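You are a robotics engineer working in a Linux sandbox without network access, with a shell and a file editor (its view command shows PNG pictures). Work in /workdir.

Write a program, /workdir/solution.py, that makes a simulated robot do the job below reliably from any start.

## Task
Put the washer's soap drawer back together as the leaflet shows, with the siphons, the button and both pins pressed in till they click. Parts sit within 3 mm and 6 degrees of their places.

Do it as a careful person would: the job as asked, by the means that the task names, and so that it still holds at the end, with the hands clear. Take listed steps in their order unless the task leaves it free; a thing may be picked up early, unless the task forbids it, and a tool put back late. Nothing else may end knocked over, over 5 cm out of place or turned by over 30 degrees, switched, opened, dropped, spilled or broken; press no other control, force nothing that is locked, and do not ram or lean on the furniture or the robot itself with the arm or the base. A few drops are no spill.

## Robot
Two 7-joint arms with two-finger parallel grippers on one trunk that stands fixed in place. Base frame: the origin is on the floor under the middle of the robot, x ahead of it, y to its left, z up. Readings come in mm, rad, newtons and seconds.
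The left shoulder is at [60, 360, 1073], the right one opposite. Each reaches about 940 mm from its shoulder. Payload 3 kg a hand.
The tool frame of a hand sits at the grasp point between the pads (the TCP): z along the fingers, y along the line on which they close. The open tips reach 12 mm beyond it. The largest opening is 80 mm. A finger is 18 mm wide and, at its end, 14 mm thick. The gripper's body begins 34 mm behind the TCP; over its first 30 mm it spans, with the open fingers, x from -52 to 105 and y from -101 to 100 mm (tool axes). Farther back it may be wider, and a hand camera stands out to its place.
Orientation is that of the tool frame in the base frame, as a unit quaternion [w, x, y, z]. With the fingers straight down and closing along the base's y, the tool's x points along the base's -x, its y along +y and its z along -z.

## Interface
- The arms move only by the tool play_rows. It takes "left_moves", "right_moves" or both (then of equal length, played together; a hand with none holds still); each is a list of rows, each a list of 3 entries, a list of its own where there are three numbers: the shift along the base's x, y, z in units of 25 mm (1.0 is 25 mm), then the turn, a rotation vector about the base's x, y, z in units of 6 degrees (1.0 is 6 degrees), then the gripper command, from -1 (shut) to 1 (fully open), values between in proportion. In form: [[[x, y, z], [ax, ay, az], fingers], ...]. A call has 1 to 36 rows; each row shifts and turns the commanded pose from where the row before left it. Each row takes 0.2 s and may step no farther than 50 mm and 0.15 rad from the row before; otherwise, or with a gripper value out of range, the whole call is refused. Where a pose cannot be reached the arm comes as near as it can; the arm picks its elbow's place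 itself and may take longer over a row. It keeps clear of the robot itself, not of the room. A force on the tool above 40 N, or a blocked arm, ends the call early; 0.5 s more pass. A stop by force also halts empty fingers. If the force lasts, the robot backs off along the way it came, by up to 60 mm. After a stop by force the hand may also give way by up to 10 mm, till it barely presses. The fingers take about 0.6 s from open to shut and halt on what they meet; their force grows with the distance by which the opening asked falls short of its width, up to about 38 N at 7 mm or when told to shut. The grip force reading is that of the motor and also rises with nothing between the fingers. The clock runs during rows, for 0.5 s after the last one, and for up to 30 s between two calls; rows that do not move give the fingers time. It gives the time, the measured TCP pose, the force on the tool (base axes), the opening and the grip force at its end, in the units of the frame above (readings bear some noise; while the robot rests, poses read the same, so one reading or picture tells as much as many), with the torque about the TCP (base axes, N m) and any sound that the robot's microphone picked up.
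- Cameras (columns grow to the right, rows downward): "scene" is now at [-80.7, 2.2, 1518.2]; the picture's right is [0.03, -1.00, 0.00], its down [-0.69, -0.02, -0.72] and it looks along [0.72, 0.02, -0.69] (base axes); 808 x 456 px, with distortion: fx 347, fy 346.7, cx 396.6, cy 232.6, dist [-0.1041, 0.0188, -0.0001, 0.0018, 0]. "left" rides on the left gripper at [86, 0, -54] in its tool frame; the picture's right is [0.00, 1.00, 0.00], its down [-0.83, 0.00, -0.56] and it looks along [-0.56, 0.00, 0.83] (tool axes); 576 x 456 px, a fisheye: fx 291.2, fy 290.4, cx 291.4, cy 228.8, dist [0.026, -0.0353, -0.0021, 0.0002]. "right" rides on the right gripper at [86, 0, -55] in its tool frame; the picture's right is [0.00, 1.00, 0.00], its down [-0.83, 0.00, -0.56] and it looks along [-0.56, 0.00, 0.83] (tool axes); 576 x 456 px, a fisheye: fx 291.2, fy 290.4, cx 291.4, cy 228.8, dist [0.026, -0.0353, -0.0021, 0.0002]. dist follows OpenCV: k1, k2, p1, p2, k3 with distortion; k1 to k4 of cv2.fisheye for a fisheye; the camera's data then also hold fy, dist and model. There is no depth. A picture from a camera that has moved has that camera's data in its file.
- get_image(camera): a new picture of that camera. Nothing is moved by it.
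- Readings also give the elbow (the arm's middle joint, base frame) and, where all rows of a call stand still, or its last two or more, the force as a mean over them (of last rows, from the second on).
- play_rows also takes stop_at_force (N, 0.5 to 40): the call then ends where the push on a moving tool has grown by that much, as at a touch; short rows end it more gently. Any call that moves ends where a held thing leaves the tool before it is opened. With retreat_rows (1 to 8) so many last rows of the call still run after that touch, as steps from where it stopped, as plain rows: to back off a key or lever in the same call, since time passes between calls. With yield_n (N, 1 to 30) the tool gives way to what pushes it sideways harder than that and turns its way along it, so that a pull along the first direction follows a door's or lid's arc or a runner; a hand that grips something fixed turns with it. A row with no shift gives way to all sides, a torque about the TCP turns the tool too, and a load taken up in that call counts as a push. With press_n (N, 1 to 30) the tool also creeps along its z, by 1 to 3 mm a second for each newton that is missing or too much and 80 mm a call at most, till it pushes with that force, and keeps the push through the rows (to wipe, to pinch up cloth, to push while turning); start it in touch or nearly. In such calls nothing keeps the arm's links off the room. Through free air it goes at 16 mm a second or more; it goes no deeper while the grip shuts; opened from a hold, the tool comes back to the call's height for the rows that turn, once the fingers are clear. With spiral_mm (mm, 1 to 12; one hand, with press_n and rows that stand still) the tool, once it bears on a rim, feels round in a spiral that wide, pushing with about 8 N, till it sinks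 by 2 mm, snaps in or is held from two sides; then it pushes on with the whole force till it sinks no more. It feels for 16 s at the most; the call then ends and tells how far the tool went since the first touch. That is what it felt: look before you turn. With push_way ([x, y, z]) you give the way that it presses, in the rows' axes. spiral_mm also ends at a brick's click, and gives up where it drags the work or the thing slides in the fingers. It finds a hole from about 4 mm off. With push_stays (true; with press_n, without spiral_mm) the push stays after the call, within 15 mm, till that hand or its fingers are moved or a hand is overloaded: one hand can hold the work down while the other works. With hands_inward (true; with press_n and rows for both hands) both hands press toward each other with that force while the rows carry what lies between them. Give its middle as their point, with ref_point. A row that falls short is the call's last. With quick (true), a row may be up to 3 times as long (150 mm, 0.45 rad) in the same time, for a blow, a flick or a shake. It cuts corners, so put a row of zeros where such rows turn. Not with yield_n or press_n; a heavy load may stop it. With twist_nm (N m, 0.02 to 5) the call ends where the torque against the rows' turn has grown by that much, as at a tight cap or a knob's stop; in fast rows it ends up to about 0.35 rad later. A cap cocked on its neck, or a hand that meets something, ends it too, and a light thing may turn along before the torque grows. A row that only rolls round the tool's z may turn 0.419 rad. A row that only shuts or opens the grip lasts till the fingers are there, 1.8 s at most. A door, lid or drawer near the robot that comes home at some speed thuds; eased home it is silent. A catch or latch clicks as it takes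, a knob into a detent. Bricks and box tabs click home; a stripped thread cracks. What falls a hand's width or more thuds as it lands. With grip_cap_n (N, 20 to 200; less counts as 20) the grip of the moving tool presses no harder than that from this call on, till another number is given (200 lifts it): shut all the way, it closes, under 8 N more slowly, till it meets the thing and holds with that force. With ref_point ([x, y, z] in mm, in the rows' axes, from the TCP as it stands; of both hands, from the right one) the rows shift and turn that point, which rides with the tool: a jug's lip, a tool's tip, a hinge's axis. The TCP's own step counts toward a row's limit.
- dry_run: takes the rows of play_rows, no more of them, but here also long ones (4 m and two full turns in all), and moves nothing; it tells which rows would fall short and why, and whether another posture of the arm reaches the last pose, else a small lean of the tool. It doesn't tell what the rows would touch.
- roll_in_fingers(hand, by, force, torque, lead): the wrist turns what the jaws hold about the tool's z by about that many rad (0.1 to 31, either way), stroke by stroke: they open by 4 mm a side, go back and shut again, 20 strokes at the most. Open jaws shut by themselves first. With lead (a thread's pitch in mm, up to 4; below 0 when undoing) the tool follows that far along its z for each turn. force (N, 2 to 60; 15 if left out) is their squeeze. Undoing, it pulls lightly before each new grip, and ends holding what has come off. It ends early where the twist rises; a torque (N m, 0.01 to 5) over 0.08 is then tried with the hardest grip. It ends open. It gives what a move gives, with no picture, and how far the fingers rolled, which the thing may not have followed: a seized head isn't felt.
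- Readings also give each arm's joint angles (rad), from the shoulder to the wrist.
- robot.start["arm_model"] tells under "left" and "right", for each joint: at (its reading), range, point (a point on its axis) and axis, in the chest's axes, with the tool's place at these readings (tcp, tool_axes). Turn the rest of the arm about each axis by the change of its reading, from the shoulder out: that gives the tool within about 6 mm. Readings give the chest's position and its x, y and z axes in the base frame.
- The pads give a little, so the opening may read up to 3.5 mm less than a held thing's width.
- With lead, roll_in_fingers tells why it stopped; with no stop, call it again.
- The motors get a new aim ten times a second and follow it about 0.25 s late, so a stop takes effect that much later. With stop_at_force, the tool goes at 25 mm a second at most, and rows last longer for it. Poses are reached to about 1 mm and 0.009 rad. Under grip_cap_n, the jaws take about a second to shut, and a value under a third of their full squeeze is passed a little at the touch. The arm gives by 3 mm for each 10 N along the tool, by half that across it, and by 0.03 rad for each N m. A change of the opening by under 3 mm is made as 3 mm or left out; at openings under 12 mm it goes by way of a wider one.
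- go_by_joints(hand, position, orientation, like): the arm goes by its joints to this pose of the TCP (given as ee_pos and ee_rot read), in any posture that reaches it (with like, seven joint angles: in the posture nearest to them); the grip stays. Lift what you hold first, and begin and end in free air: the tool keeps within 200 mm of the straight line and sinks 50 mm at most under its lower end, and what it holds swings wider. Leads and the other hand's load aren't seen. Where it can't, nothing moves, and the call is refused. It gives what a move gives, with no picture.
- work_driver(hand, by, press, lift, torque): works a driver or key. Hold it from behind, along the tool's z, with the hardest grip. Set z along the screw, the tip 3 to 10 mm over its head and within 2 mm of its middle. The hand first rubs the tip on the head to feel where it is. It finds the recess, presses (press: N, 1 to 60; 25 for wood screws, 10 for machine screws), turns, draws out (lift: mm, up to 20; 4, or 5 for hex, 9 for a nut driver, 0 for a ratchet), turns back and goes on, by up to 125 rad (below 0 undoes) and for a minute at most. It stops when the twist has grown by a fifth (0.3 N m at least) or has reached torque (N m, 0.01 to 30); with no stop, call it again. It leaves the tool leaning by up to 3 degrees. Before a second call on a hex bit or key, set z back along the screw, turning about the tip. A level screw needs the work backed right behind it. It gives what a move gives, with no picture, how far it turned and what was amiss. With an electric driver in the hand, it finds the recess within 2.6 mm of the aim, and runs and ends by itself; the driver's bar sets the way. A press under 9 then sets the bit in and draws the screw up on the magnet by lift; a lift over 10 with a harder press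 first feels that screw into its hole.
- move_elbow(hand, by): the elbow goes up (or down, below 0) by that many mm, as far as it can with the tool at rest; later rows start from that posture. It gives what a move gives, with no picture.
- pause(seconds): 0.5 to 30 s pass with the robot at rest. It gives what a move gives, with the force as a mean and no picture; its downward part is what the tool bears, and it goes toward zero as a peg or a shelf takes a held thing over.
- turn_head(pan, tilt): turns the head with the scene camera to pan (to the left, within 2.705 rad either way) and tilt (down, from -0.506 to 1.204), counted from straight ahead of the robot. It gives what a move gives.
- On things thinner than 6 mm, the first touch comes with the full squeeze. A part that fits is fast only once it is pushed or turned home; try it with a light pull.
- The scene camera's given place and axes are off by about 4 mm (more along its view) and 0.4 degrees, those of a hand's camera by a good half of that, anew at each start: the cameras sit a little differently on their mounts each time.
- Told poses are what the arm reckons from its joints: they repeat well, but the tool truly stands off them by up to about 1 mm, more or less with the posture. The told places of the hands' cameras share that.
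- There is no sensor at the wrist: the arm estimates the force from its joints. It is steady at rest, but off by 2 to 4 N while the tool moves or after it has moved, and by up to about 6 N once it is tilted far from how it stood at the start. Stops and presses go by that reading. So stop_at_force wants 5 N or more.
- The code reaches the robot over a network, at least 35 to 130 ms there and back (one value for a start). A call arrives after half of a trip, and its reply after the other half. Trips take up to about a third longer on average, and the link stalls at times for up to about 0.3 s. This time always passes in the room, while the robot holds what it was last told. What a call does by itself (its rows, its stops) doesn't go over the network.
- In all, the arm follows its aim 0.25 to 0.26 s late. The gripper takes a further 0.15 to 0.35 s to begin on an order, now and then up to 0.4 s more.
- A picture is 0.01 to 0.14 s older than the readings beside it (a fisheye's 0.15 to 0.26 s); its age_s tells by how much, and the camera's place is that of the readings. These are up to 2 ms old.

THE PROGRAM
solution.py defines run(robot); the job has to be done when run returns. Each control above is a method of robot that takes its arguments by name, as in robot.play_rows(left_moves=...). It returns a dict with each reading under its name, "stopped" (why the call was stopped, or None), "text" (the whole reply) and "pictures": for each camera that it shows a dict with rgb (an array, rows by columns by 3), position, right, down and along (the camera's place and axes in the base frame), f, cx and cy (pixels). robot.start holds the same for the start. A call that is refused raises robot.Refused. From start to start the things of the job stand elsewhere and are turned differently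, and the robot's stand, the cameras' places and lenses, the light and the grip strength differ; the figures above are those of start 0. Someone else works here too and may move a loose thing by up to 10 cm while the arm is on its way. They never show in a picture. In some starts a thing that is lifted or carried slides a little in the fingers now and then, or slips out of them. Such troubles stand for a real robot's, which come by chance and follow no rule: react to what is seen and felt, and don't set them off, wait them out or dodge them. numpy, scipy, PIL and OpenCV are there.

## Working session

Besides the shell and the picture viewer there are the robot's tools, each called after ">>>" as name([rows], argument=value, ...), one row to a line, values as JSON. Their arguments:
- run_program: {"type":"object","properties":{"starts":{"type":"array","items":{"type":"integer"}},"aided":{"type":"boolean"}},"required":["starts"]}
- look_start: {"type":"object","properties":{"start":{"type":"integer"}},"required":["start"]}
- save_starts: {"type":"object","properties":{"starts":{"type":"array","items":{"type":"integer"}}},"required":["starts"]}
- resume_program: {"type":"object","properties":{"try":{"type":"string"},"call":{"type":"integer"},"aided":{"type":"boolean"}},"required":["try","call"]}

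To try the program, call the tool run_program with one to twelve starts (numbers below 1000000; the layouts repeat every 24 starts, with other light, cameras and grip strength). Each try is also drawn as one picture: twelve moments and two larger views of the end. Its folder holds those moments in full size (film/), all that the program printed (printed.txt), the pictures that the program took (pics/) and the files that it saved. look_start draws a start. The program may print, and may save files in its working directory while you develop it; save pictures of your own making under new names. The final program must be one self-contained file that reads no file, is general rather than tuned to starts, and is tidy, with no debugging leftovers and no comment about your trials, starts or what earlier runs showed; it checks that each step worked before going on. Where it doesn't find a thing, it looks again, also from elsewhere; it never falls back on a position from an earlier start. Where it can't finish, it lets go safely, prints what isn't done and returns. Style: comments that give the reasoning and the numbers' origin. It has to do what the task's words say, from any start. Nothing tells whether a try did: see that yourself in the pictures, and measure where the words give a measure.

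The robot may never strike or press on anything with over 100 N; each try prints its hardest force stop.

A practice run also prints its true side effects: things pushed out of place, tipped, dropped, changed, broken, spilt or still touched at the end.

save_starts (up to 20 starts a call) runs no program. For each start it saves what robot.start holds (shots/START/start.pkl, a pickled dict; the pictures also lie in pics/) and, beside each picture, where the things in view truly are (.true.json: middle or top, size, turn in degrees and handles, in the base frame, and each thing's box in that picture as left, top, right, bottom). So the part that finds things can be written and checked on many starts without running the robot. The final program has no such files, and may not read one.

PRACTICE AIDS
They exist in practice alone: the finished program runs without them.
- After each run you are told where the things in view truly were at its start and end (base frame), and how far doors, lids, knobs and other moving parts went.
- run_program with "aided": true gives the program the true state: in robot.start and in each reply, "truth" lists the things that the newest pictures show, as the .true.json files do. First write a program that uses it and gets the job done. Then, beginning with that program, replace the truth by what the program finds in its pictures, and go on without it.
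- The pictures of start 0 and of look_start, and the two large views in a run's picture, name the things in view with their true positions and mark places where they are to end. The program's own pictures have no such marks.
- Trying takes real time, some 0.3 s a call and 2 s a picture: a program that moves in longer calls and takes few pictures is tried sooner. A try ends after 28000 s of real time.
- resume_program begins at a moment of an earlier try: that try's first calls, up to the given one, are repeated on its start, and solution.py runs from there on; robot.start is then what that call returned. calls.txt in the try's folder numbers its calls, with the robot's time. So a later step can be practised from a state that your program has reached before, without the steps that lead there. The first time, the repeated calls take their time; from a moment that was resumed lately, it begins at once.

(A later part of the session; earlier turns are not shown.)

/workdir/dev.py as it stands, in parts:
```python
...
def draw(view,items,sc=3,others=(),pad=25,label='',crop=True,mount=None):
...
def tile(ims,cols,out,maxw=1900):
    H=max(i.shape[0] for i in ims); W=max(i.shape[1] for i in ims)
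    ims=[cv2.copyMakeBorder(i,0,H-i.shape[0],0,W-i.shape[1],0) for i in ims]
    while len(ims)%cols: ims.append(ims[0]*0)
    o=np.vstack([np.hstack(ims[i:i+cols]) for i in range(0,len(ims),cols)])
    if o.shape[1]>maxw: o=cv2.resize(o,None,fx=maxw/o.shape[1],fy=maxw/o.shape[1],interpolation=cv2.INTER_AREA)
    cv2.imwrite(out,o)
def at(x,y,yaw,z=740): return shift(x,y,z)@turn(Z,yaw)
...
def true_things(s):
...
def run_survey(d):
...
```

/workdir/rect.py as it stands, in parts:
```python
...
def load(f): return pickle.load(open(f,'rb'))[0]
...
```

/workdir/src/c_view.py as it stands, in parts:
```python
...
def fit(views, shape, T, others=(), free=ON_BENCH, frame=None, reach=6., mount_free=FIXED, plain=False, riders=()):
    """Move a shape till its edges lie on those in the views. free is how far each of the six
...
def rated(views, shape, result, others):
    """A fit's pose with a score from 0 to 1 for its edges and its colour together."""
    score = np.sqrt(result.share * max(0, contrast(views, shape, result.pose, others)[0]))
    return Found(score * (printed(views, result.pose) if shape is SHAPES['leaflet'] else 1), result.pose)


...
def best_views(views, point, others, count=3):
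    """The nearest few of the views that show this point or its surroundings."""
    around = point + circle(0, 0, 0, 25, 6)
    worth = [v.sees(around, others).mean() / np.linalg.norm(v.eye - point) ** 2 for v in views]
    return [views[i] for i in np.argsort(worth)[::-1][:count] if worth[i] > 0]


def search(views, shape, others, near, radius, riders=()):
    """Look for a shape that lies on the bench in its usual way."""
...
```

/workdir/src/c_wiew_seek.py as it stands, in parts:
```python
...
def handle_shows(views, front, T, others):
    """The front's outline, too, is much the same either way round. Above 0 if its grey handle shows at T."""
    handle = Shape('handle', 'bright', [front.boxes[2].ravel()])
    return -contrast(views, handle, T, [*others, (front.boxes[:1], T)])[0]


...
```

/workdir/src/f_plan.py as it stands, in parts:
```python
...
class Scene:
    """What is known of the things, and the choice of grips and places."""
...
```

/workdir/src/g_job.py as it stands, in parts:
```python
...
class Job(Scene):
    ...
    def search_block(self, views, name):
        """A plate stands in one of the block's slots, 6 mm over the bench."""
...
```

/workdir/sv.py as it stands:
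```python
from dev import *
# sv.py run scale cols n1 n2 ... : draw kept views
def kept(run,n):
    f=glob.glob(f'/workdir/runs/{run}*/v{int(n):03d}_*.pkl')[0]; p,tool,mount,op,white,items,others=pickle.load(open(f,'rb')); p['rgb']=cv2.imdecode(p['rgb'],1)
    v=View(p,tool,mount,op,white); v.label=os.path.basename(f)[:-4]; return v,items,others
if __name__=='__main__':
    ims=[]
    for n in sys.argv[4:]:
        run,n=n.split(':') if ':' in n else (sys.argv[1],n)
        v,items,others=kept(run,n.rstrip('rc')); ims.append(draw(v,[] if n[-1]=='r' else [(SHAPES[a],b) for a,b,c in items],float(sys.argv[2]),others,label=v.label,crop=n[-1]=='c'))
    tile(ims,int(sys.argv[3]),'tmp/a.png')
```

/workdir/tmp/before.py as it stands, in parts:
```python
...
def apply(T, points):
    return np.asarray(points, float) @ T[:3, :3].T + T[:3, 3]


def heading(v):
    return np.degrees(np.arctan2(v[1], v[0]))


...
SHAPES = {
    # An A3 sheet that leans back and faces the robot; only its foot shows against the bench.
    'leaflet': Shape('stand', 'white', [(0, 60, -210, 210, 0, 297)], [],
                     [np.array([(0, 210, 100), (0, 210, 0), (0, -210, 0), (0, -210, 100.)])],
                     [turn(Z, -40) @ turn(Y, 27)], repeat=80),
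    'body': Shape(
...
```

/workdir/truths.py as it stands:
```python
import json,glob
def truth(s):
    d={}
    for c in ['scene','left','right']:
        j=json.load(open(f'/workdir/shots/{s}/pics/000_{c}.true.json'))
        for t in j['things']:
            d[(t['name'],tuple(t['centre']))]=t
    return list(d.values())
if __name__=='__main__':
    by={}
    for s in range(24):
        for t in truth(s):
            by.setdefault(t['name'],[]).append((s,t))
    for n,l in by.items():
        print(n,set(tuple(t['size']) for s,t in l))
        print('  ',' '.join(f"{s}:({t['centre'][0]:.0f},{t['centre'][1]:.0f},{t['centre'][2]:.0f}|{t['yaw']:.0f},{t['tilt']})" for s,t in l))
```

```bash
cd /workdir && cut -c1-260 runs/035_start109/log.txt | awk -F'[][]' '$2>=270' | grep -v -E "press|down" | head -120; echo; grep -n -B8 -A10 "40 N\|too high\|limit" runs/035_start108/log.txt | cut -c1-300 | head -60
```

```text
[272] locate front v053 0.94 0.95/285 [ 0.8  1.3  0.   0.   0.  -0. ]
[277] grasp front 7.5 8
[279] travel right 826 1.1 0.4 [-0.4  0.9  0.9  1.7 -0.9  1.  -2.2]
[283] locate front v054 0.93 0.95/275 [-0.6 -0.7  0.   0.   0.   0.1]
[285] locate button v055 0.89 0.92/66 [-0.   2.   1.6  4.5 -0.   0.1]
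[288]    >> the right forearm leant on something, up to 13 N
[289]    >> the right forearm leant on something, up to 29 N
[290]    >> the right forearm leant on something, up to 30 N
[290] grasp button 12.2 29.0
[291]    >> the right forearm leant on something, up to 29 N
[292]    >> the right forearm leant on something, up to 25 N
[292] TROUBLE the fingers closed to 12.2 mm on the button, not 29
[293] travel right 796 0.6 0.3 [-0.1  1.2  1.   0.9 -0.9  1.4 -3.1]
[295] travel right 930 0.5 0.4 [-0.   1.1  0.8  0.9 -0.7  1.3 -1.5]
[300] AGAIN button v056 0.86 [868.7 -35.1 750.1] tilt 63 in body [124.1 164.2  10.1] true []
[303] locate front v060 0.84 0.87/279 [ 0.2 -0.6 -0.   0.   0.   0.7]
[308] grasp front 7.5 8
[314] locate front v061 0.86 0.88/267 [ 2.6 -0.2 -0.   0.   0.  -0.4]
[315] travel left 862 2.7 0.3 [-0.  -0.6 -0.4  2.6 -0.2  1.1 -0.2]
[323] AGAIN button v062 0.88 [868.6 -34.7 750.1] tilt 63 in body [123.7 164.   10.1] true []
[326] locate front v066 0.84 0.88/279 [-0.  -0.3 -0.   0.   0.   0.1]
[331] grasp front 7.5 8
[337] locate front v067 0.82 0.85/264 [ 0.2  0.8 -0.   0.   0.  -0. ]
[338] travel left 862 2.8 0.4 [ 0.  -0.6 -0.4  2.6 -0.3  1.1 -0.2]
[339] travel right 930 2.5 0.1 [ 0.4  1.  -0.1  0.9  0.1  1.3 -3.3]
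[346] AGAIN button v068 0.82 [868.5 -34.1 750.5] tilt 63 in body [123.1 163.7  10.5] true []
[347] travel right 930 1.2 0.4 [ 0.6 -0.9 -0.9  2.6 -0.7  1.3  0.2]
[349] locate front v072 0.85 0.87/278 [ 0.4 -0.1 -0.   0.   0.  -0. ]
[354] grasp front 7.5 8
[360] locate front v073 0.83 0.87/259 [ 0.1  0.2 -0.   0.   0.  -0.2]
[361] travel left 862 2.3 0.2 [ 0.  -0.6 -0.4  2.6 -0.3  1.1 -0.2]
[369] AGAIN button v074 0.91 [868.  -34.7 752. ] tilt 63 in body [123.8 163.5  12. ] true []
[370] travel right 930 1.6 0.3 [ 0.3 -0.7 -0.7  2.6 -0.5  1.1 -0. ]
[372] locate front v078 0.81 0.88/277 [-0.2 -0.1 -0.   0.   0.   0.1]
[377] grasp front 7.5 8
[383] locate front v079 0.83 0.86/261 [ 0.3  0.6 -0.   0.   0.   0.1]
[384] travel left 862 2.7 0.3 [ 0.  -0.6 -0.4  2.6 -0.3  1.1 -0.2]
[389] travel right 930 0.8 0.2 [ 0.7  1.1 -0.8  0.9  0.7  1.3 -0.4]
[391] travel right 930 0.8 0.3 [ 0.8  1.2 -1.   0.9  0.9  1.4  1.2]
[392] AGAIN button v080 0.85 [868.2 -34.  751.3] tilt 64 in body [123.2 163.5  11.3] true []
[393] travel right 930 1.0 0.4 [ 2.   0.7 -2.5  2.6  0.4  1.1 -0.8]
[395] locate front v084 0.85 0.87/277 [-0.2 -0.4  0.   0.   0.   0.1]
[400] grasp front 7.5 8
[406] locate front v085 0.83 0.86/264 [ 0.5 -0.4 -0.   0.   0.  -0.1]
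[407] unwind right 0 [ 2.   0.7 -2.5  2.6  0.4  1.1 -0.8]
[417] AGAIN button v086 0.91 [868.2 -34.8 752.1] tilt 62 in body [123.9 163.7  12.1] true []
[419] travel left 862 2.1 0.1 [ 0.6  1.   0.   1.1 -0.   1.1 -2.6]
[420] locate front v090 0.82 0.84/281 [-0.2 -0.9 -0.   0.   0.  -0.1]
[425] grasp front 7.5 8
[431] locate front v091 0.83 0.86/261 [-0.   0.6 -0.   0.   0.  -0. ]
[432] travel left 862 2.6 0.0 [ 0.1 -0.6 -0.5  2.6 -0.3  1.1 -0.2]
[439] travel right 930 1.0 0.2 [ 0.8  1.1 -0.9  0.9  0.8  1.4  1.2]
[440] AGAIN button v092 0.84 [868.5 -34.1 750.5] tilt 63 in body [123.2 163.8  10.5] true []
[441] travel right 930 0.6 0.3 [ 2.   0.6 -2.5  2.6  0.4  1.1 -0.8]
[443] locate front v096 0.83 0.86/277 [ 0.1 -0.1 -0.   0.   0.   0. ]
[448] grasp front 7.5 8
[454] locate front v097 0.81 0.88/261 [ 1.3  0.3  0.   0.   0.  -0. ]
[455] travel left 862 2.3 0.3 [ 0.1 -0.6 -0.5  2.6 -0.3  1.1 -0.2]
[455] unwind right 0 [ 2.   0.6 -2.5  2.6  0.4  1.1 -0.8]
[465] AGAIN button v098 0.87 [868.5 -34.7 750.4] tilt 63 in body [123.7 163.9  10.4] true []
[468] locate front v102 0.76 0.84/280 [-0.7  0.4  0.   0.   0.  -0.1]
[473] grasp front 7.5 8
[479] locate front v103 0.82 0.86/266 [ 1.8 -0.6 -0.   0.   0.  -0. ]
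[480] travel left 862 2.3 0.3 [ 0.1 -0.6 -0.5  2.6 -0.3  1.1 -0.2]
[487] travel right 930 1.3 0.3 [ 0.8  1.2 -0.9  0.9  0.8  1.4  1.2]
[488] AGAIN button v104 0.86 [868.4 -34.1 750.6] tilt 63 in body [123.2 163.7  10.6] true []
[489] travel right 930 0.5 0.4 [ 2.   0.6 -2.5  2.6  0.4  1.1 -0.8]
[491] locate front v108 0.83 0.89/278 [ 0.2  0.1 -0.   0.   0.   0.2]
[496] grasp front 7.5 8
[502] locate front v109 0.83 0.85/262 [ 2.3  1.  -0.   0.   0.  -0.3]
[503] travel left 862 2.2 0.2 [ 0.1 -0.6 -0.5  2.6 -0.3  1.1 -0.2]
[503] unwind right 0 [ 2.   0.6 -2.5  2.6  0.4  1.1 -0.8]
[513] AGAIN button v110 0.86 [868.7 -35.  750.3] tilt 63 in body [123.9 164.2  10.3] true []
[516] locate front v114 0.83 0.87/278 [-0.3  0.1 -0.   0.   0.  -0.1]
[521] grasp front 7.5 8
[527] locate front v115 0.79 0.84/268 [ 0.5 -0.6 -0.   0.   0.   0.4]
[533] travel right 930 0.3 0.1 [ 0.7  1.1 -0.7  0.9  0.7  1.3 -0.4]
[535] travel right 930 0.3 0.3 [ 0.8  1.2 -0.9  0.9  0.8  1.4  1.2]
[536] AGAIN button v116 0.80 [868.2 -34.2 750.3] tilt 63 in body [123.3 163.5  10.3] true []
[537] travel right 930 0.4 0.3 [ 2.   0.6 -2.5  2.6  0.4  1.1 -0.8]
[539] locate front v120 0.85 0.86/280 [-0.4  0.2  0.   0.   0.  -0. ]
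[544] grasp front 7.5 8
[550] locate front v121 0.83 0.85/265 [ 1.7  0.8 -0.   0.   0.  -0.4]
[550] FAILED Traceback (most recent call last):
[551] travel left 862 2.4 0.4 [ 0.2 -0.6 -0.6  2.6 -0.4  1.1 -0.1]

159-[318] locate front v060 0.93 0.95/284 [ 1.  -1.2 -0.   0.   0.  -0.2]
160-[323] grasp front 7.5 8
161-[326] locate body v061 0.85 0.86/351 [ 1.4  0.2 -0.3  0.   0.  -0.7]
162-[326] load front v062 0.90/297 [-0.5 -0.1 -0.3  0.1  0.2  0. ] 7.5
163-[328] locate body v063 0.80 0.81/366 [-0.1 -0.6  0.4  0.   0.  -0. ]
164-[328] load front v064 0.93/298 [-0.5 -0.1 -0.2  0.1  0.2  0. ] 7.5
165-[330] down [-0.3 -0.7 53.1 -0.3  0.2 -0. ] F [ 1.9  0.8 -1.3] 7.5
166-[333] down [-0.3  0.3 -0.6 -0.3  0.2 -0.2] F [0.5 0.5 3. ] 7.6
167:[334]    >> stopped in row 1 (right hand): the force on the tool passed its limit at 40 N (the readings are from after the stop); the commanded pose is now the measured one
168-[336] SEATED front true []
169-[336] == checkpoint first pin
170-[337] travel right 804 2.2 0.1 [-0.8  0.6  0.7  2.3 -0.7  0.6 -2.8]
171-[338] locate first pin v065 0.80 0.82/55 [ 0.  -0.1 -0.9  0.8 -0.   0. ]
172-[343] grasp first pin 5.1 6.0
173-[345] travel right 773 0.7 0.4 [-0.9  0.9  1.   2.2  0.1  0.5 -1.8]
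174-[346] load first pin v066 0.62/8 [ 0.8 -0.   0.4  0.   0.5  0. ] 5.1
175-[349] meet [-0.2 -0.9  0.4 -0.1  0.1 -0.2]
176-[350] grasp first pin 14.6 16.0
177-[353] tilt first pin v067 0.71/48 [-0.3 -0.1  0.3 -0.   0.4 -0. ]
```

```bash
cd /workdir && python sv.py 035_start102 1 3 53 54 58 035_start109:55 035_start109:56 035_start109:57 035_start108:63 035_start108:64r 035_start109:53; cat t51.py | head -30; python -c "
from sv import *
for r,n in (('035_start102',53),('035_start102',58),('035_start109',55),('035_start108',63)):
    v,i,o=kept(r,n); print(r,n,np.round(v.tool[:3],2).tolist())
for r,c in (('035_start102','button'),('035_start102','front'),('035_start109','button')):
    cp=pickle.load(open(f'runs/{r}/cp_{c}.pkl','rb')); print(r,c,cp[3].tolist())
    for k,T in cp[1].items(): print('  ',k,np.round(T[:3,3]),round(heading(T[:3,0])))
"
```

```text
from dev import *
class FA:
    def __init__(s,n): s.name=n; s.load=None; s.side=1 if n=='left' else -1
ims=[]; tot=np.zeros(4)
for s in map(int,sys.argv[1:]):
    K=pickle.load(open(f'tmp/known{s}.pkl','rb'))
    S=Scene([FA('left'),FA('right')]); S.at={k:SHAPES[k].grounded(v[1],746 if SHAPES[k].kind=='plate' else 740) for k,v in K.items()}; S.area=bounds(np.vstack([S.footprint(n) for n in S.at]))
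    for m in S.body_moves(): S.at[m.name]=m.goal
    im=np.full((330,400,3),255,np.uint8); px=lambda p:(int(200-p[1]*.33),int(330-(p[0]-300)*.33-40))
    for n in S.at: cv2.polylines(im,[np.array([px(p) for p in S.footprint(n)])],True,(120,120,120))
    (x0,x1),(y0,y1)=S.area[:2]; cv2.rectangle(im,px((x0,y0)),px((x1,y1)),(200,200,200))
    def route(arm,goal,col):
        ter=Terrain(S.solids(),10); pts=np.vstack([hand_skin(20),apply(arm.load.pose,skin(SHAPES[arm.load.name].boxes))]); t0=time.time()
        R=[arm.aim,*S.detour(arm,goal,lambda P: ter.gap(P,pts)>12),goal]; dt=time.time()-t0
        mid=apply(arm.load.pose,SHAPES[arm.load.name].middle)
        for k,r in enumerate(([arm.aim,goal],R)):
            P=np.array([apply(T,mid) for A,B in zip(r,r[1:]) for T in line(A,B,step=35)[1:]]); tot[2*k]+=len(P); tot[2*k+1]+=(np.abs(apply(inverse(S.at['body']),P))<BODY+10)[:,:2].all(1).sum()
        cv2.polylines(im,[np.array([px(apply(T,mid)) for T in R])],False,col); arm.aim=goal
        if dt>.5: print('slow',dt)
    for n in SEATS:
        for _ in range(6):
            w=S.way(n)
            if w: break
            for m in S.freeing_moves(n): S.at[m.name]=m.goal
        arm=w.arm; arm.aim=up(S.at[n]@w.grip.pose,20); arm.load=Load(n,w.grip,inverse(w.grip.pose)); del S.at[n]
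        col={'plate':(0,160,0),'cup':(0,160,220),'peg':(0,0,220)}.get(SHAPES[n].kind,(255,0,0))
        if w.grip.use=='pass':
            M=S.meeting(arm,arm.load,S.setters(n)); route(arm,M.tool,(200,0,200)); t=S.other(arm); t.aim=M.tool@arm.load.pose@M.roll@M.grip.pose; arm.load=None; arm=t; arm.load=Load(n,M.grip,inverse(M.grip.pose))
        g=arm.load.grip; ch=S.seat_choices(n,arm,g,S.seat_terrain(n)); place=min(ch,key=lambda p: abs(posture(arm.side,S.at['body']@p@g.pose)[3][0]+.8))
        low=max(SEATS[n].entry,RIM-place[2,3])+10
035_start102 53 [[-0.99, -0.15, 0.0, 680.4], [-0.15, 0.99, -0.0, -125.2], [-0.0, -0.0, -1.0, 803.7]]
035_start102 58 [[0.3, -0.92, 0.26, 686.2], [-0.7, -0.39, -0.59, -123.0], [0.64, -0.01, -0.76, 806.4]]
035_start109 55 [[0.75, -0.21, 0.63, 880.3], [-0.16, -0.98, -0.14, -75.6], [0.64, 0.0, -0.77, 807.3]]
035_start108 63 [[-0.89, 0.46, 0.0, 646.8], [0.46, 0.89, -0.0, -39.4], [-0.0, -0.0, -1.0, 876.0]]
035_start102 button [[317.7432416916318, 946.602047001298], [-465.3703762452749, 398.52581703414677], [0.0, 0.0]]
   leaflet [757.  18. 740.] 0
   body [580.  56. 740.] -171
   front [ 871. -181.  740.] -90
   draining block [678. 295. 740.] 79
   pin holder [ 579. -402.  740.] 90
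   button [ 702. -121.  751.] 9
   first pin [ 787. -246.  749.] -7
   second pin [ 772. -465.  749.] -60
035_start102 front [[317.7432416916318, 946.602047001298], [-465.3703762452749, 398.52581703414677], [0.0, 0.0]]
   leaflet [757.  18. 740.] 0
   body [581.  56. 740.] -171
   front [ 871. -181.  740.] -90
   draining block [678. 295. 740.] 79
   pin holder [ 579. -402.  740.] 90
   first pin [ 787. -246.  749.] -7
   second pin [ 772. -465.  749.] -60
035_start109 button [[544.1753081930473, 1045.9860945914018], [-273.1188838377105, 507.3190582337383], [0.0, 0.0]]
   leaflet [974. 174. 740.] -8
   body [747. 131. 740.] -107
   front [734. -70. 740.] -94
   draining block [794. 375. 740.] 90
   pin holder [ 780. -251.  740.] 90
   button [883. -61. 751.] 78
   first pin [ 550. -229.  749.] 95
   second pin [610.   6. 749.] -55
```

View /workdir/tmp/a.png

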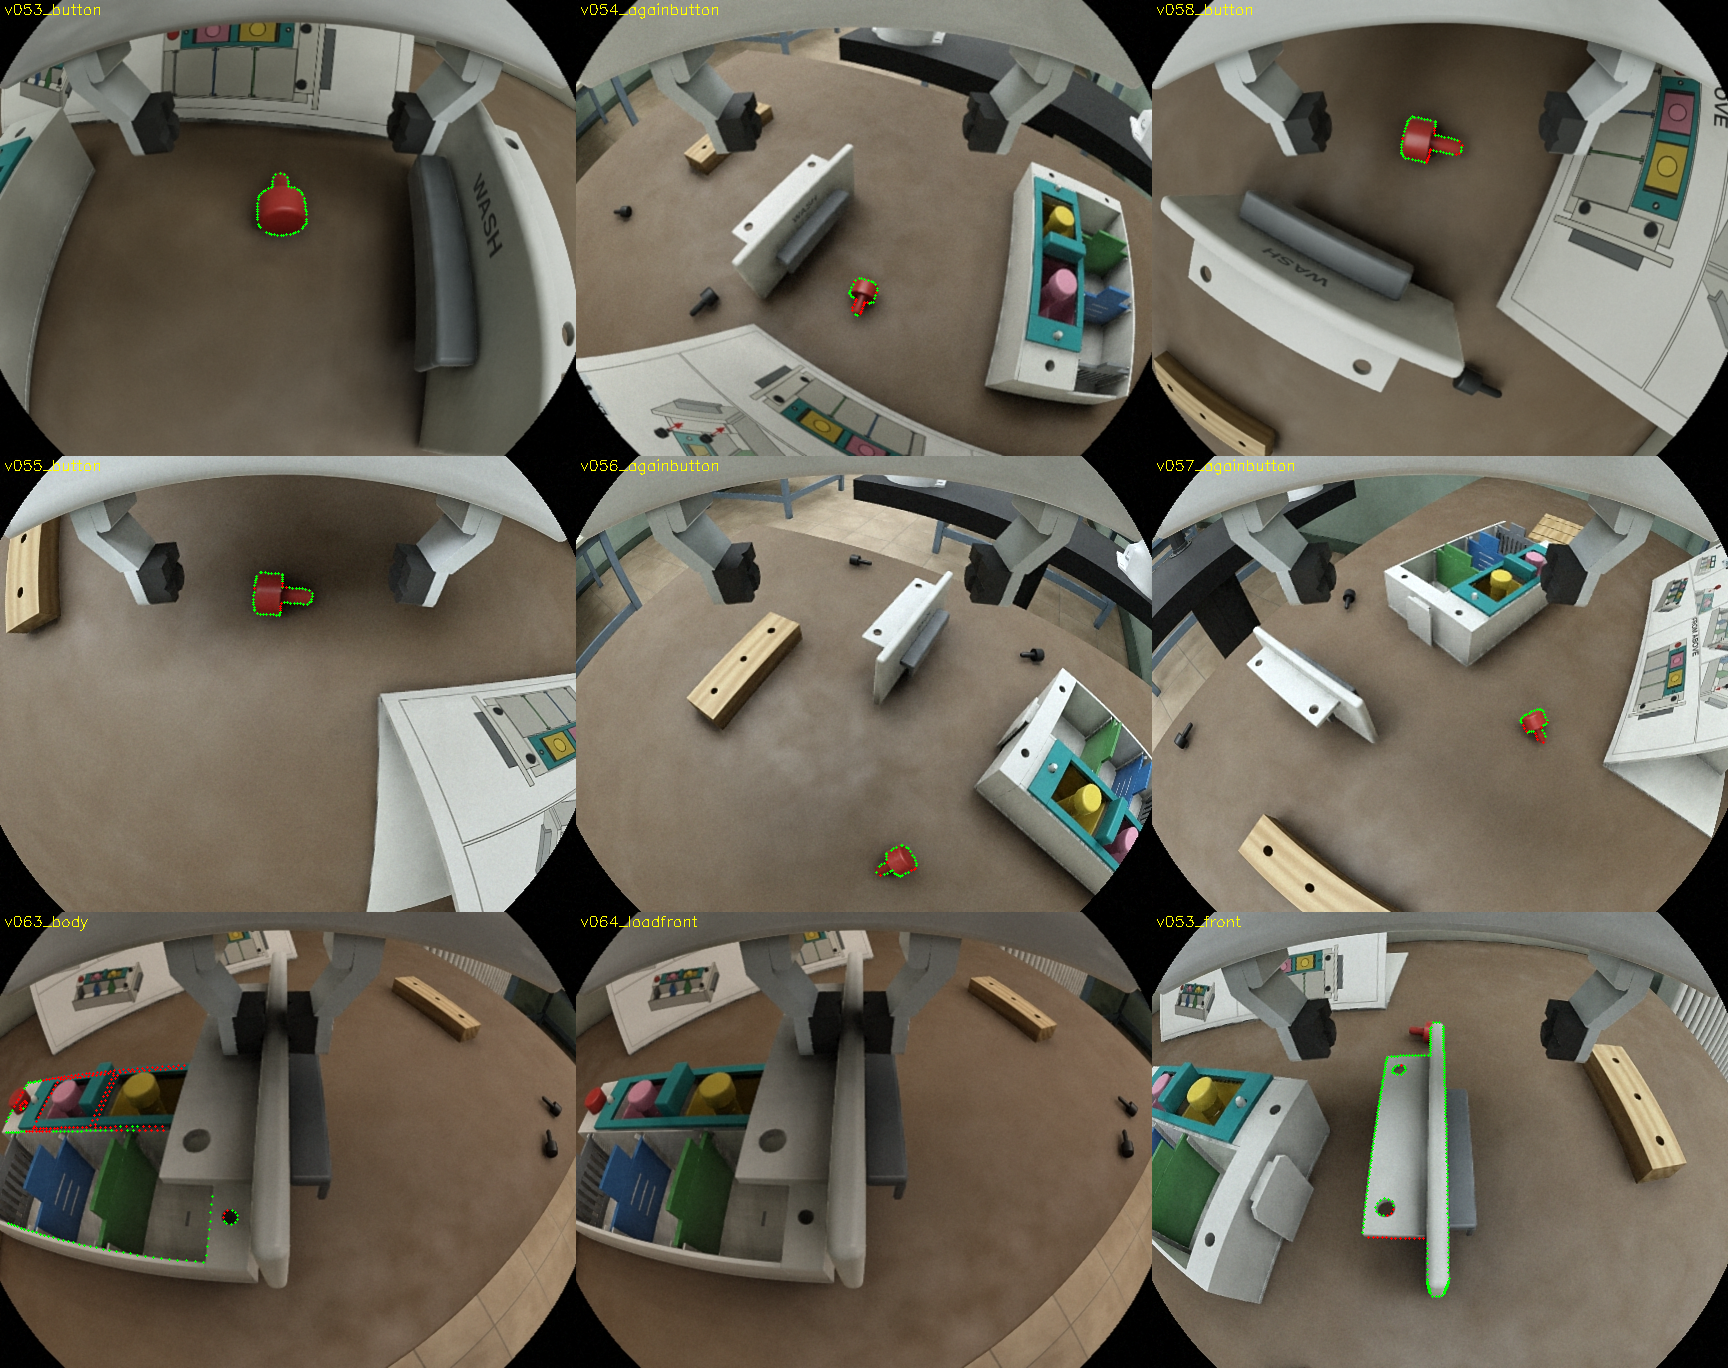

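```bash
cd /workdir && cat dev.py; cat all13.sh all17.sh; cat t13.py; ls runs/035_start102/pics | head -24; cat runs/035_start102/pics/$(ls runs/035_start102/pics | grep json | sed -n 5p); head -12 runs/035_start102/log.txt | cut -c1-200; for r in 034 035; do awk 'NR>=305&&NR<=340{printf "%s:%.1f%s ",$1,$2-p,substr($4,1,1)} {p=$2}' runs/${r}_start108/calls.txt; echo; done
```

```text
import pickle,glob,json,os,sys,time
for f in sorted(glob.glob('/workdir/src/*.py')): exec(compile(open(f).read(),f,'exec'))
np.set_printoptions(precision=2,suppress=True,linewidth=170)
def qpose(p,q):
    T=shift(*p); T[:3,:3]=Rotation.from_quat([*q[1:],q[0]]).as_matrix(); return T
class FakeRobot: pass
def arms_of(s):
    st=pickle.load(open(f'/workdir/shots/{s%24}/start.pkl','rb')); r=FakeRobot(); r.start=st; A={}
    for h in ('left','right'):
        A[h]=Arm(r,dict(st),h); A[h].share=A[h].calibrate(st['pictures'][h])
        A[h].survey=[ldview(f'/workdir/sv/{s%24}/{h}{i}.pkl',A[h]) for i in range(4)]; A[h].balance(A[h].survey)
    return A
def ldview(f,arm):
    p,r=pickle.load(open(f,'rb')); arm.readings.update(r); v=arm.view(p); v.r=r; return v
def draw(view,items,sc=3,others=(),pad=25,label='',crop=True,mount=None):
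    im=cv2.resize(np.ascontiguousarray(view.picture['rgb'][:,:,::-1]),None,fx=sc,fy=sc,interpolation=cv2.INTER_CUBIC); allp=[]
    for shape,T in items:
        pts,px,n,s=visible_edges(view,shape,T,others)
        if len(px)<1: continue
        m,c=find_edges(view,shape.colour,px,n,2.); allp.append(px)
        for u,mm,cc in zip(px,m,c):
            cv2.circle(im,tuple(np.round((u+.5)*sc-.5).astype(int)),1,(0,255,0) if cc>.2 and abs(mm)<1.2 else (0,0,255),-1)
    if allp and crop:
        a=np.vstack(allp); lo=np.maximum((a.min(0)-pad)*sc,0).astype(int); hi=((a.max(0)+pad)*sc).astype(int); im=im[lo[1]:hi[1],lo[0]:hi[0]]
    im=im[::-1,::-1].copy(); cv2.putText(im,label,(4,14),0,.5,(0,255,255),1); return im
def tile(ims,cols,out,maxw=1900):
    H=max(i.shape[0] for i in ims); W=max(i.shape[1] for i in ims)
    ims=[cv2.copyMakeBorder(i,0,H-i.shape[0],0,W-i.shape[1],0) for i in ims]
    while len(ims)%cols: ims.append(ims[0]*0)
    o=np.vstack([np.hstack(ims[i:i+cols]) for i in range(0,len(ims),cols)])
    if o.shape[1]>maxw: o=cv2.resize(o,None,fx=maxw/o.shape[1],fy=maxw/o.shape[1],interpolation=cv2.INTER_AREA)
    cv2.imwrite(out,o)
def at(x,y,yaw,z=740): return shift(x,y,z)@turn(Z,yaw)
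def pfit(views,make,p0,T,others=(),free=ON_BENCH,reach=3,frame=None):
    """fit shape parameters by coordinate search on the robust edge miss"""
    p=np.array(p0,float)
    def cost(p,T):
        sh=make(*p); c=0;n=0
        for v in views:
            pts,px,nm,s=visible_edges(v,sh,T,others)
            if len(px)<3: continue
            m,cl=find_edges(v,sh.colour,px,nm,2.5); m=m-.15
            c+=np.sum(np.where(cl>.1,np.log1p((m/.4)**2),3.)); n+=len(m)
        return c/max(n,1)
    for step in (1.,.5,.5,.25,.25,.1):
        T=fit(views,make(*p),T,others,free=free,reach=reach,frame=frame).pose; reach=1.5
        best=cost(p,T)
        for k in range(len(p)):
            for sg in (1,-1):
                while True:
                    q=p.copy(); q[k]+=sg*step; c=cost(q,T)
                    if c<best-1e-3: best,p=c,q
                    else: break
    f=fit(views,make(*p),T,others,free=free,reach=1.5,frame=frame)
    return p,f,best
def rect(view,T,ur,vr,sc=8,grid=5,gain=1,label=''):
    """ortho view of the plane z=0 of T"""
    u=np.arange(ur[0]*sc,ur[1]*sc)/sc; v=np.arange(vr[1]*sc,vr[0]*sc,-1)/sc
    P=np.zeros((len(v),len(u),3)); P[...,0]=u[None]; P[...,1]=v[:,None]
    m=view.project(apply(T,P)).astype(np.float32)
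    im=cv2.remap(view.picture['rgb'][:,:,::-1].copy(),m[...,0],m[...,1],cv2.INTER_CUBIC)
    if gain=='auto': lo,hi=np.percentile(im,[.5,99.5]); im=(im-lo)*255./(hi-lo); gain=1
    im=np.clip(im*float(gain),0,255).astype(np.uint8); ov=im.copy()
    if grid:
        for a in range(int(np.ceil(ur[0]/grid))*grid,int(ur[1]),grid):
            x=int(round((a-ur[0])*sc)); cv2.line(ov,(x,0),(x,len(v)),(0,200,255) if a%10 else (0,0,255),1)
            if a%10==0:
                for o in (im,ov): cv2.putText(o,str(a),(x+1,10),0,.4,(255,80,0),1)
        for a in range(int(np.ceil(vr[0]/grid))*grid,int(vr[1]),grid):
            y=int(round((vr[1]-a)*sc)); cv2.line(ov,(0,y),(len(u),y),(0,200,255) if a%10 else (0,0,255),1)
            if a%10==0:
                for o in (im,ov): cv2.putText(o,str(a),(1,y-1),0,.4,(255,80,0),1)
    im=cv2.addWeighted(im,.75,ov,.25,0); cv2.putText(im,label,(30,30),0,.6,(0,200,0),2)
    return im
from truths import truth as truth0
NAMES={'soap drawer body':'body','drawer front':'front','cup cover':'cover','prewash divider':'divider','gel gate':'gate','release button':'button','locking pin':'pin 1'}
def true_things(s):
    L=list(truth0(s))
    for f in sorted(glob.glob(f'/workdir/sv/{s}/*.pkl')): L+=pickle.load(open(f,'rb'))[1]['truth'] or []
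    T={}
    for t in L:
        n=NAMES.get(t['name'],t['name'])
        if n=='pin 1' and n in T and np.linalg.norm(np.subtract(T[n]['centre'],t['centre']))>3: n='pin 2'
        T.setdefault(n,t)
    return T
COL={'white':(230,230,230),'wood':(80,150,200),'yellow':(0,220,230),'pink':(200,150,250),'teal':(180,180,0),'red':(0,0,255),'black':(40,40,40),'green':(0,170,0),'blue':(255,80,0),'grey':(150,150,150)}
def plot(K,label='',sc=.5,tools=(),ghost=()):
    im=np.full((int(800*sc),int(1300*sc),3),(70,85,105),np.uint8); P=lambda p: np.round(np.c_[(650-p[:,1])*sc,(1150-p[:,0])*sc]).astype(np.int32)
    for sd in (1,-1): cv2.circle(im,tuple(int(v) for v in P(np.array([[60,360.*sd]]))[0]),int(795*sc),(110,125,145),1)
    for n,(b,T) in K.items():
        for box in b: cv2.fillConvexPoly(im,cv2.convexHull(P(apply(T,corners(box)))),COL[SHAPES[n].colour])
        if n=='body': cv2.polylines(im,[P(apply(T,window(-64,68,13,65,0)))],1,(0,0,0))
    for b,T in ghost:
        for box in b: cv2.polylines(im,[cv2.convexHull(P(apply(T,corners(box))))],1,(0,255,0))
    for T in tools:
        for box in hand_boxes(30)[6:10]: cv2.polylines(im,[cv2.convexHull(P(apply(T,corners(box))))],1,(255,255,0))
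    cv2.putText(im,label,(4,16),0,.6,(0,255,255),2); return im
def run_survey(d):
    "the eight survey views of a run, from its saved pictures (camera as told)"
    V=[]; fs=[f for f in sorted(glob.glob(f'/workdir/runs/{d}/pics/*.json')) if not os.path.basename(f).startswith('000') and 'true' not in f][:8]
    for h in ('left','right'):
        white=np.array([0,0,4.7]); own=[]
        for f in [f for f in fs if h in os.path.basename(f)]:
            p=json.load(open(f)); p['rgb']=cv2.imread(f[:-4]+'png')[:,:,::-1].copy()
            told=shift(*p['position']); told[:3,:3]=Rotation.from_matrix(np.array([p[k] for k in ('right','down','along')]).T).as_matrix()
            mount=shift(86,0,-54); mount[:3,:3]=Rotation.from_matrix(np.array([[0,1,0],[-.829,0,-.559],[-.559,0,.829]]).T).as_matrix()
            own.append(View(p,told@inverse(mount),mount,80,white))
        a=FakeRobot(); a.white=white; Arm.balance(a,own); V+=own
    return V
export OMP_NUM_THREADS=1 OPENBLAS_NUM_THREADS=1; (python t13.py 0 1 2 3 4 5 6 7 8 9 10 11 > tmp/o1 2>&1 & python t13.py 12 13 14 15 16 17 18 19 20 21 22 23 > tmp/o2 2>&1; wait); cat tmp/o1 tmp/o2
export OMP_NUM_THREADS=1 OPENBLAS_NUM_THREADS=1; (python t17.py tmp/a.png 0 1 2 3 4 5 6 7 8 9 10 11 > tmp/o1 2>&1 & python t17.py tmp/b.png 12 13 14 15 16 17 18 19 20 21 22 23 > tmp/o2 2>&1; wait); cat tmp/o1 tmp/o2 | cut -c1-220
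from dev import *
for s in map(int,sys.argv[1:]):
    t0=time.time(); A=arms_of(s); V=A['left'].survey+A['right'].survey; TT=true_things(s); known={}; out=[]
    for n,sh in SHAPES.items():
        J=Scene(list(A.values())); J.at={k:v[1] for k,v in known.items()}
        t=time.time(); sc,T=Job.search_block(J,V,n) if sh.kind=='plate' else search(V,sh,list(known.values()),(750,40),640)
        if T is None: out.append(f'{n} NONE'); continue
        known[n]=(sh.boxes,T); m=apply(T,sh.middle if n!='leaflet' else (85,0,43))
        c=[TT[k]['centre'] for k in (('pin 1','pin 2') if 'pin' in n and n!='pin holder' else (n,)) if k in TT]
        e=min([np.linalg.norm((m-k)[:2]) for k in c]) if c else -1
        dy=((heading(T[:3,0])-TT[n]['yaw']-90*(n=='leaflet'))+sh.repeat/2)%sh.repeat-sh.repeat/2 if n in TT and sh.kind!='peg' else 0
        out.append(f"{n[:3]}{n[-3:] if ' ' in n else ''}{sc*100:.0f}"+(f" E{e:.0f}/{dy:.0f}" if e>(15 if n=="leaflet" else 4.5) or e<0 or abs(dy)>3 else ''))
    print(s,f"{time.time()-t0:.0f}s"," ".join(o for o in out if " " in o or int(o[-2:])<55 and o[-3:]!="100"),flush=True); pickle.dump(known,open(f'tmp/known{s}.pkl','wb'))
000_left.json
000_left.png
000_right.json
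000_right.png
000_scene.json
000_scene.png
005_left.json
005_left.png
007_left.json
007_left.png
010_left.json
010_left.png
012_left.json
012_left.png
016_right.json
016_right.png
018_right.json
018_right.png
021_right.json
021_right.png
023_right.json
023_right.png
028_left.json
028_left.png
{"position": [528.8, 129.9, 1139.9], "right": [0.001, 1.0, 0.0032], "down": [0.9699, -0.0018, 0.2432], "along": [0.2433, 0.0028, -0.9699], "f": 291.2, "cx": 291.4, "cy": 228.8, "fy": 290.4, "dist": [0.026, -0.0353, -0.0021, 0.0002], "model": "fisheye", "age_s": 0.191}[20] found second pin 0.49 [ 771.8 -465.2  748.8]
[20] == checkpoint body
[22] locate body v001 0.93 0.94/464 [ 0.9  0.5 -0.8  0.   0.  -0. ]
[27] grasp body 58.1 58
[29] travel left 799 2.0 0.3 [-0.3  1.   1.   1.8 -1.1  1.  -1.8]
[33] locate body v002 0.97 0.97/461 [-1.   0.3 -0.7  0.   0.  -0.2]
[33] == checkpoint divider
[34] travel left 834 2.2 0.5 [-0.3  0.6  0.4  1.9 -0.3  0.7  1.6]
[35] locate divider v003 0.99 0.99/89 [ 1.1  0.8 -0.5 -0.  -0.9 -0. ]
[40] grasp divider 43.2 44.0
[42] travel left 900 0.1 0.4 [-0.2  0.4  0.7  2.2 -0.4  0.7  1. ]
[43] locate body v004 0.97 0.98/216 [-0.6 -0.1 -0.8  0.   0.  -0. ]
305:2.3p 306:0.0g 307:1.5p 308:0.9p 309:2.0p 310:0.9p 311:1.6p 312:1.1p 313:1.2p 314:1.2p 315:1.2p 316:1.2p 317:1.1p 318:1.4p 319:1.5p 320:1.6p 321:4.5p 322:2.9p 323:4.6g 324:3.6p 325:0.0g 326:1.7p 327:1.2p 328:2.2p 329:1.2p 330:1.9p 331:1.3p 332:3.0p 333:0.0g 334:2.0p 335:0.1g 336:1.5p 337:1.0p 338:2.1p 339:1.3p 340:0.1g 
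305:1.1p 306:1.2p 307:1.1p 308:1.2p 309:1.2p 310:1.1p 311:1.2p 312:1.7p 313:1.6p 314:4.4p 315:2.8p 316:4.3g 317:3.6p 318:0.0g 319:1.9p 320:1.2p 321:2.3p 322:1.2p 323:2.0p 324:1.1p 325:3.0p 326:0.0g 327:2.0p 328:0.1g 329:1.6p 330:0.9p 331:2.0p 332:2.8p 333:1.5p 334:1.1p 335:1.5p 336:0.1g 337:7.5p 338:0.0g 339:1.7p 340:1.1p 
```

```bash
cd /workdir && cat > t52.py <<'EOF'
from dev import *
# find_all on the surveys of earlier runs
for d in sys.argv[1:]:
    s=int(d.split('start')[1]); t0=time.time(); V=run_survey(d); TT=true_things(s%24); known={}; out=[]
    for n,sh in SHAPES.items():
        J=Scene([]); J.at={k:v[1] for k,v in known.items()}
        sc,T=Job.search_block(J,V,n) if sh.kind=='plate' else search(V,sh,list(known.values()),(750,40),640)
        if T is None: out.append(f'{n} NONE'); continue
        m=apply(T,sh.middle if n!='leaflet' else (85,0,43))
        c=[TT[k]['centre'] for k in (('pin 1','pin 2') if 'pin' in n and n!='pin holder' else (n,)) if k in TT]
        e=min([np.linalg.norm((m-k)[:2]) for k in c]) if c else -1
        dy=((heading(T[:3,0])-TT[n]['yaw']-90*(n=='leaflet'))+sh.repeat/2)%sh.repeat-sh.repeat/2 if n in TT and sh.kind!='peg' else 0
        bad=e>(20 if n=="leaflet" else 7) or abs(dy)>4
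        if n=='front': out.append(f'front {sc:.2f} handle {handle_shows(V,sh,T,list(known.values())):.3f}')
        if bad or sc<.45: out.append(f"{n} {sc:.2f}"+(f" ERR {e:.0f}/{dy:.0f}" if bad else ''))
        known[n]=(sh.boxes,T)
        if n==os.environ.get('UPTO'): break
    print(d,f"{time.time()-t0:.0f}s",'; '.join(out),flush=True)
EOF
export OMP_NUM_THREADS=1 OPENBLAS_NUM_THREADS=1; UPTO=front python t52.py 035_start102 034_start102 028_start54 030_start78 034_start100 034_start109
python - <<'EOF'
import os; os.chdir('/workdir')
from dev import *
V=run_survey('035_start102'); cp=pickle.load(open('runs/035_start102/cp_button.pkl','rb'))[1]
T=at(655,-206,88)
sh=SHAPES['front']; oth=[(SHAPES[n].boxes,cp[n]) for n in ('leaflet',)]
f=fit(V[4:],sh,T,oth); print(rated(best_views(V,apply(T,sh.middle),oth),sh,f,oth))
tile([draw(v,[(sh,cp['front']),(sh,f.pose)],1.3,oth,crop=False) for v in V[4:]],2,'tmp/a.png')
EOF
```

```text
035_start102 3s front 0.50 handle -0.026; front 0.50 ERR 217/-178
034_start102 3s front 0.52 handle -0.026; front 0.52 ERR 218/-179
028_start54 3s front 0.62 handle -0.070; front 0.62 ERR 7/-0
030_start78 2s front 0.53 handle -0.028; front 0.53 ERR 219/-178
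034_start100 4s front 0.73 handle -0.035; front 0.73 ERR 10/0
034_start109 4s front 0.48 handle -0.027; front 0.48 ERR 10/3
Found(score=np.float64(0.4753993441971534), pose=array([[   0.01,   -1.  ,    0.  ,  654.68],
       [   1.  ,    0.01,    0.  , -205.85],
       [   0.  ,    0.  ,    1.  ,  739.9 ],
       [   0.  ,    0.  ,    0.  ,    1.  ]]))
```

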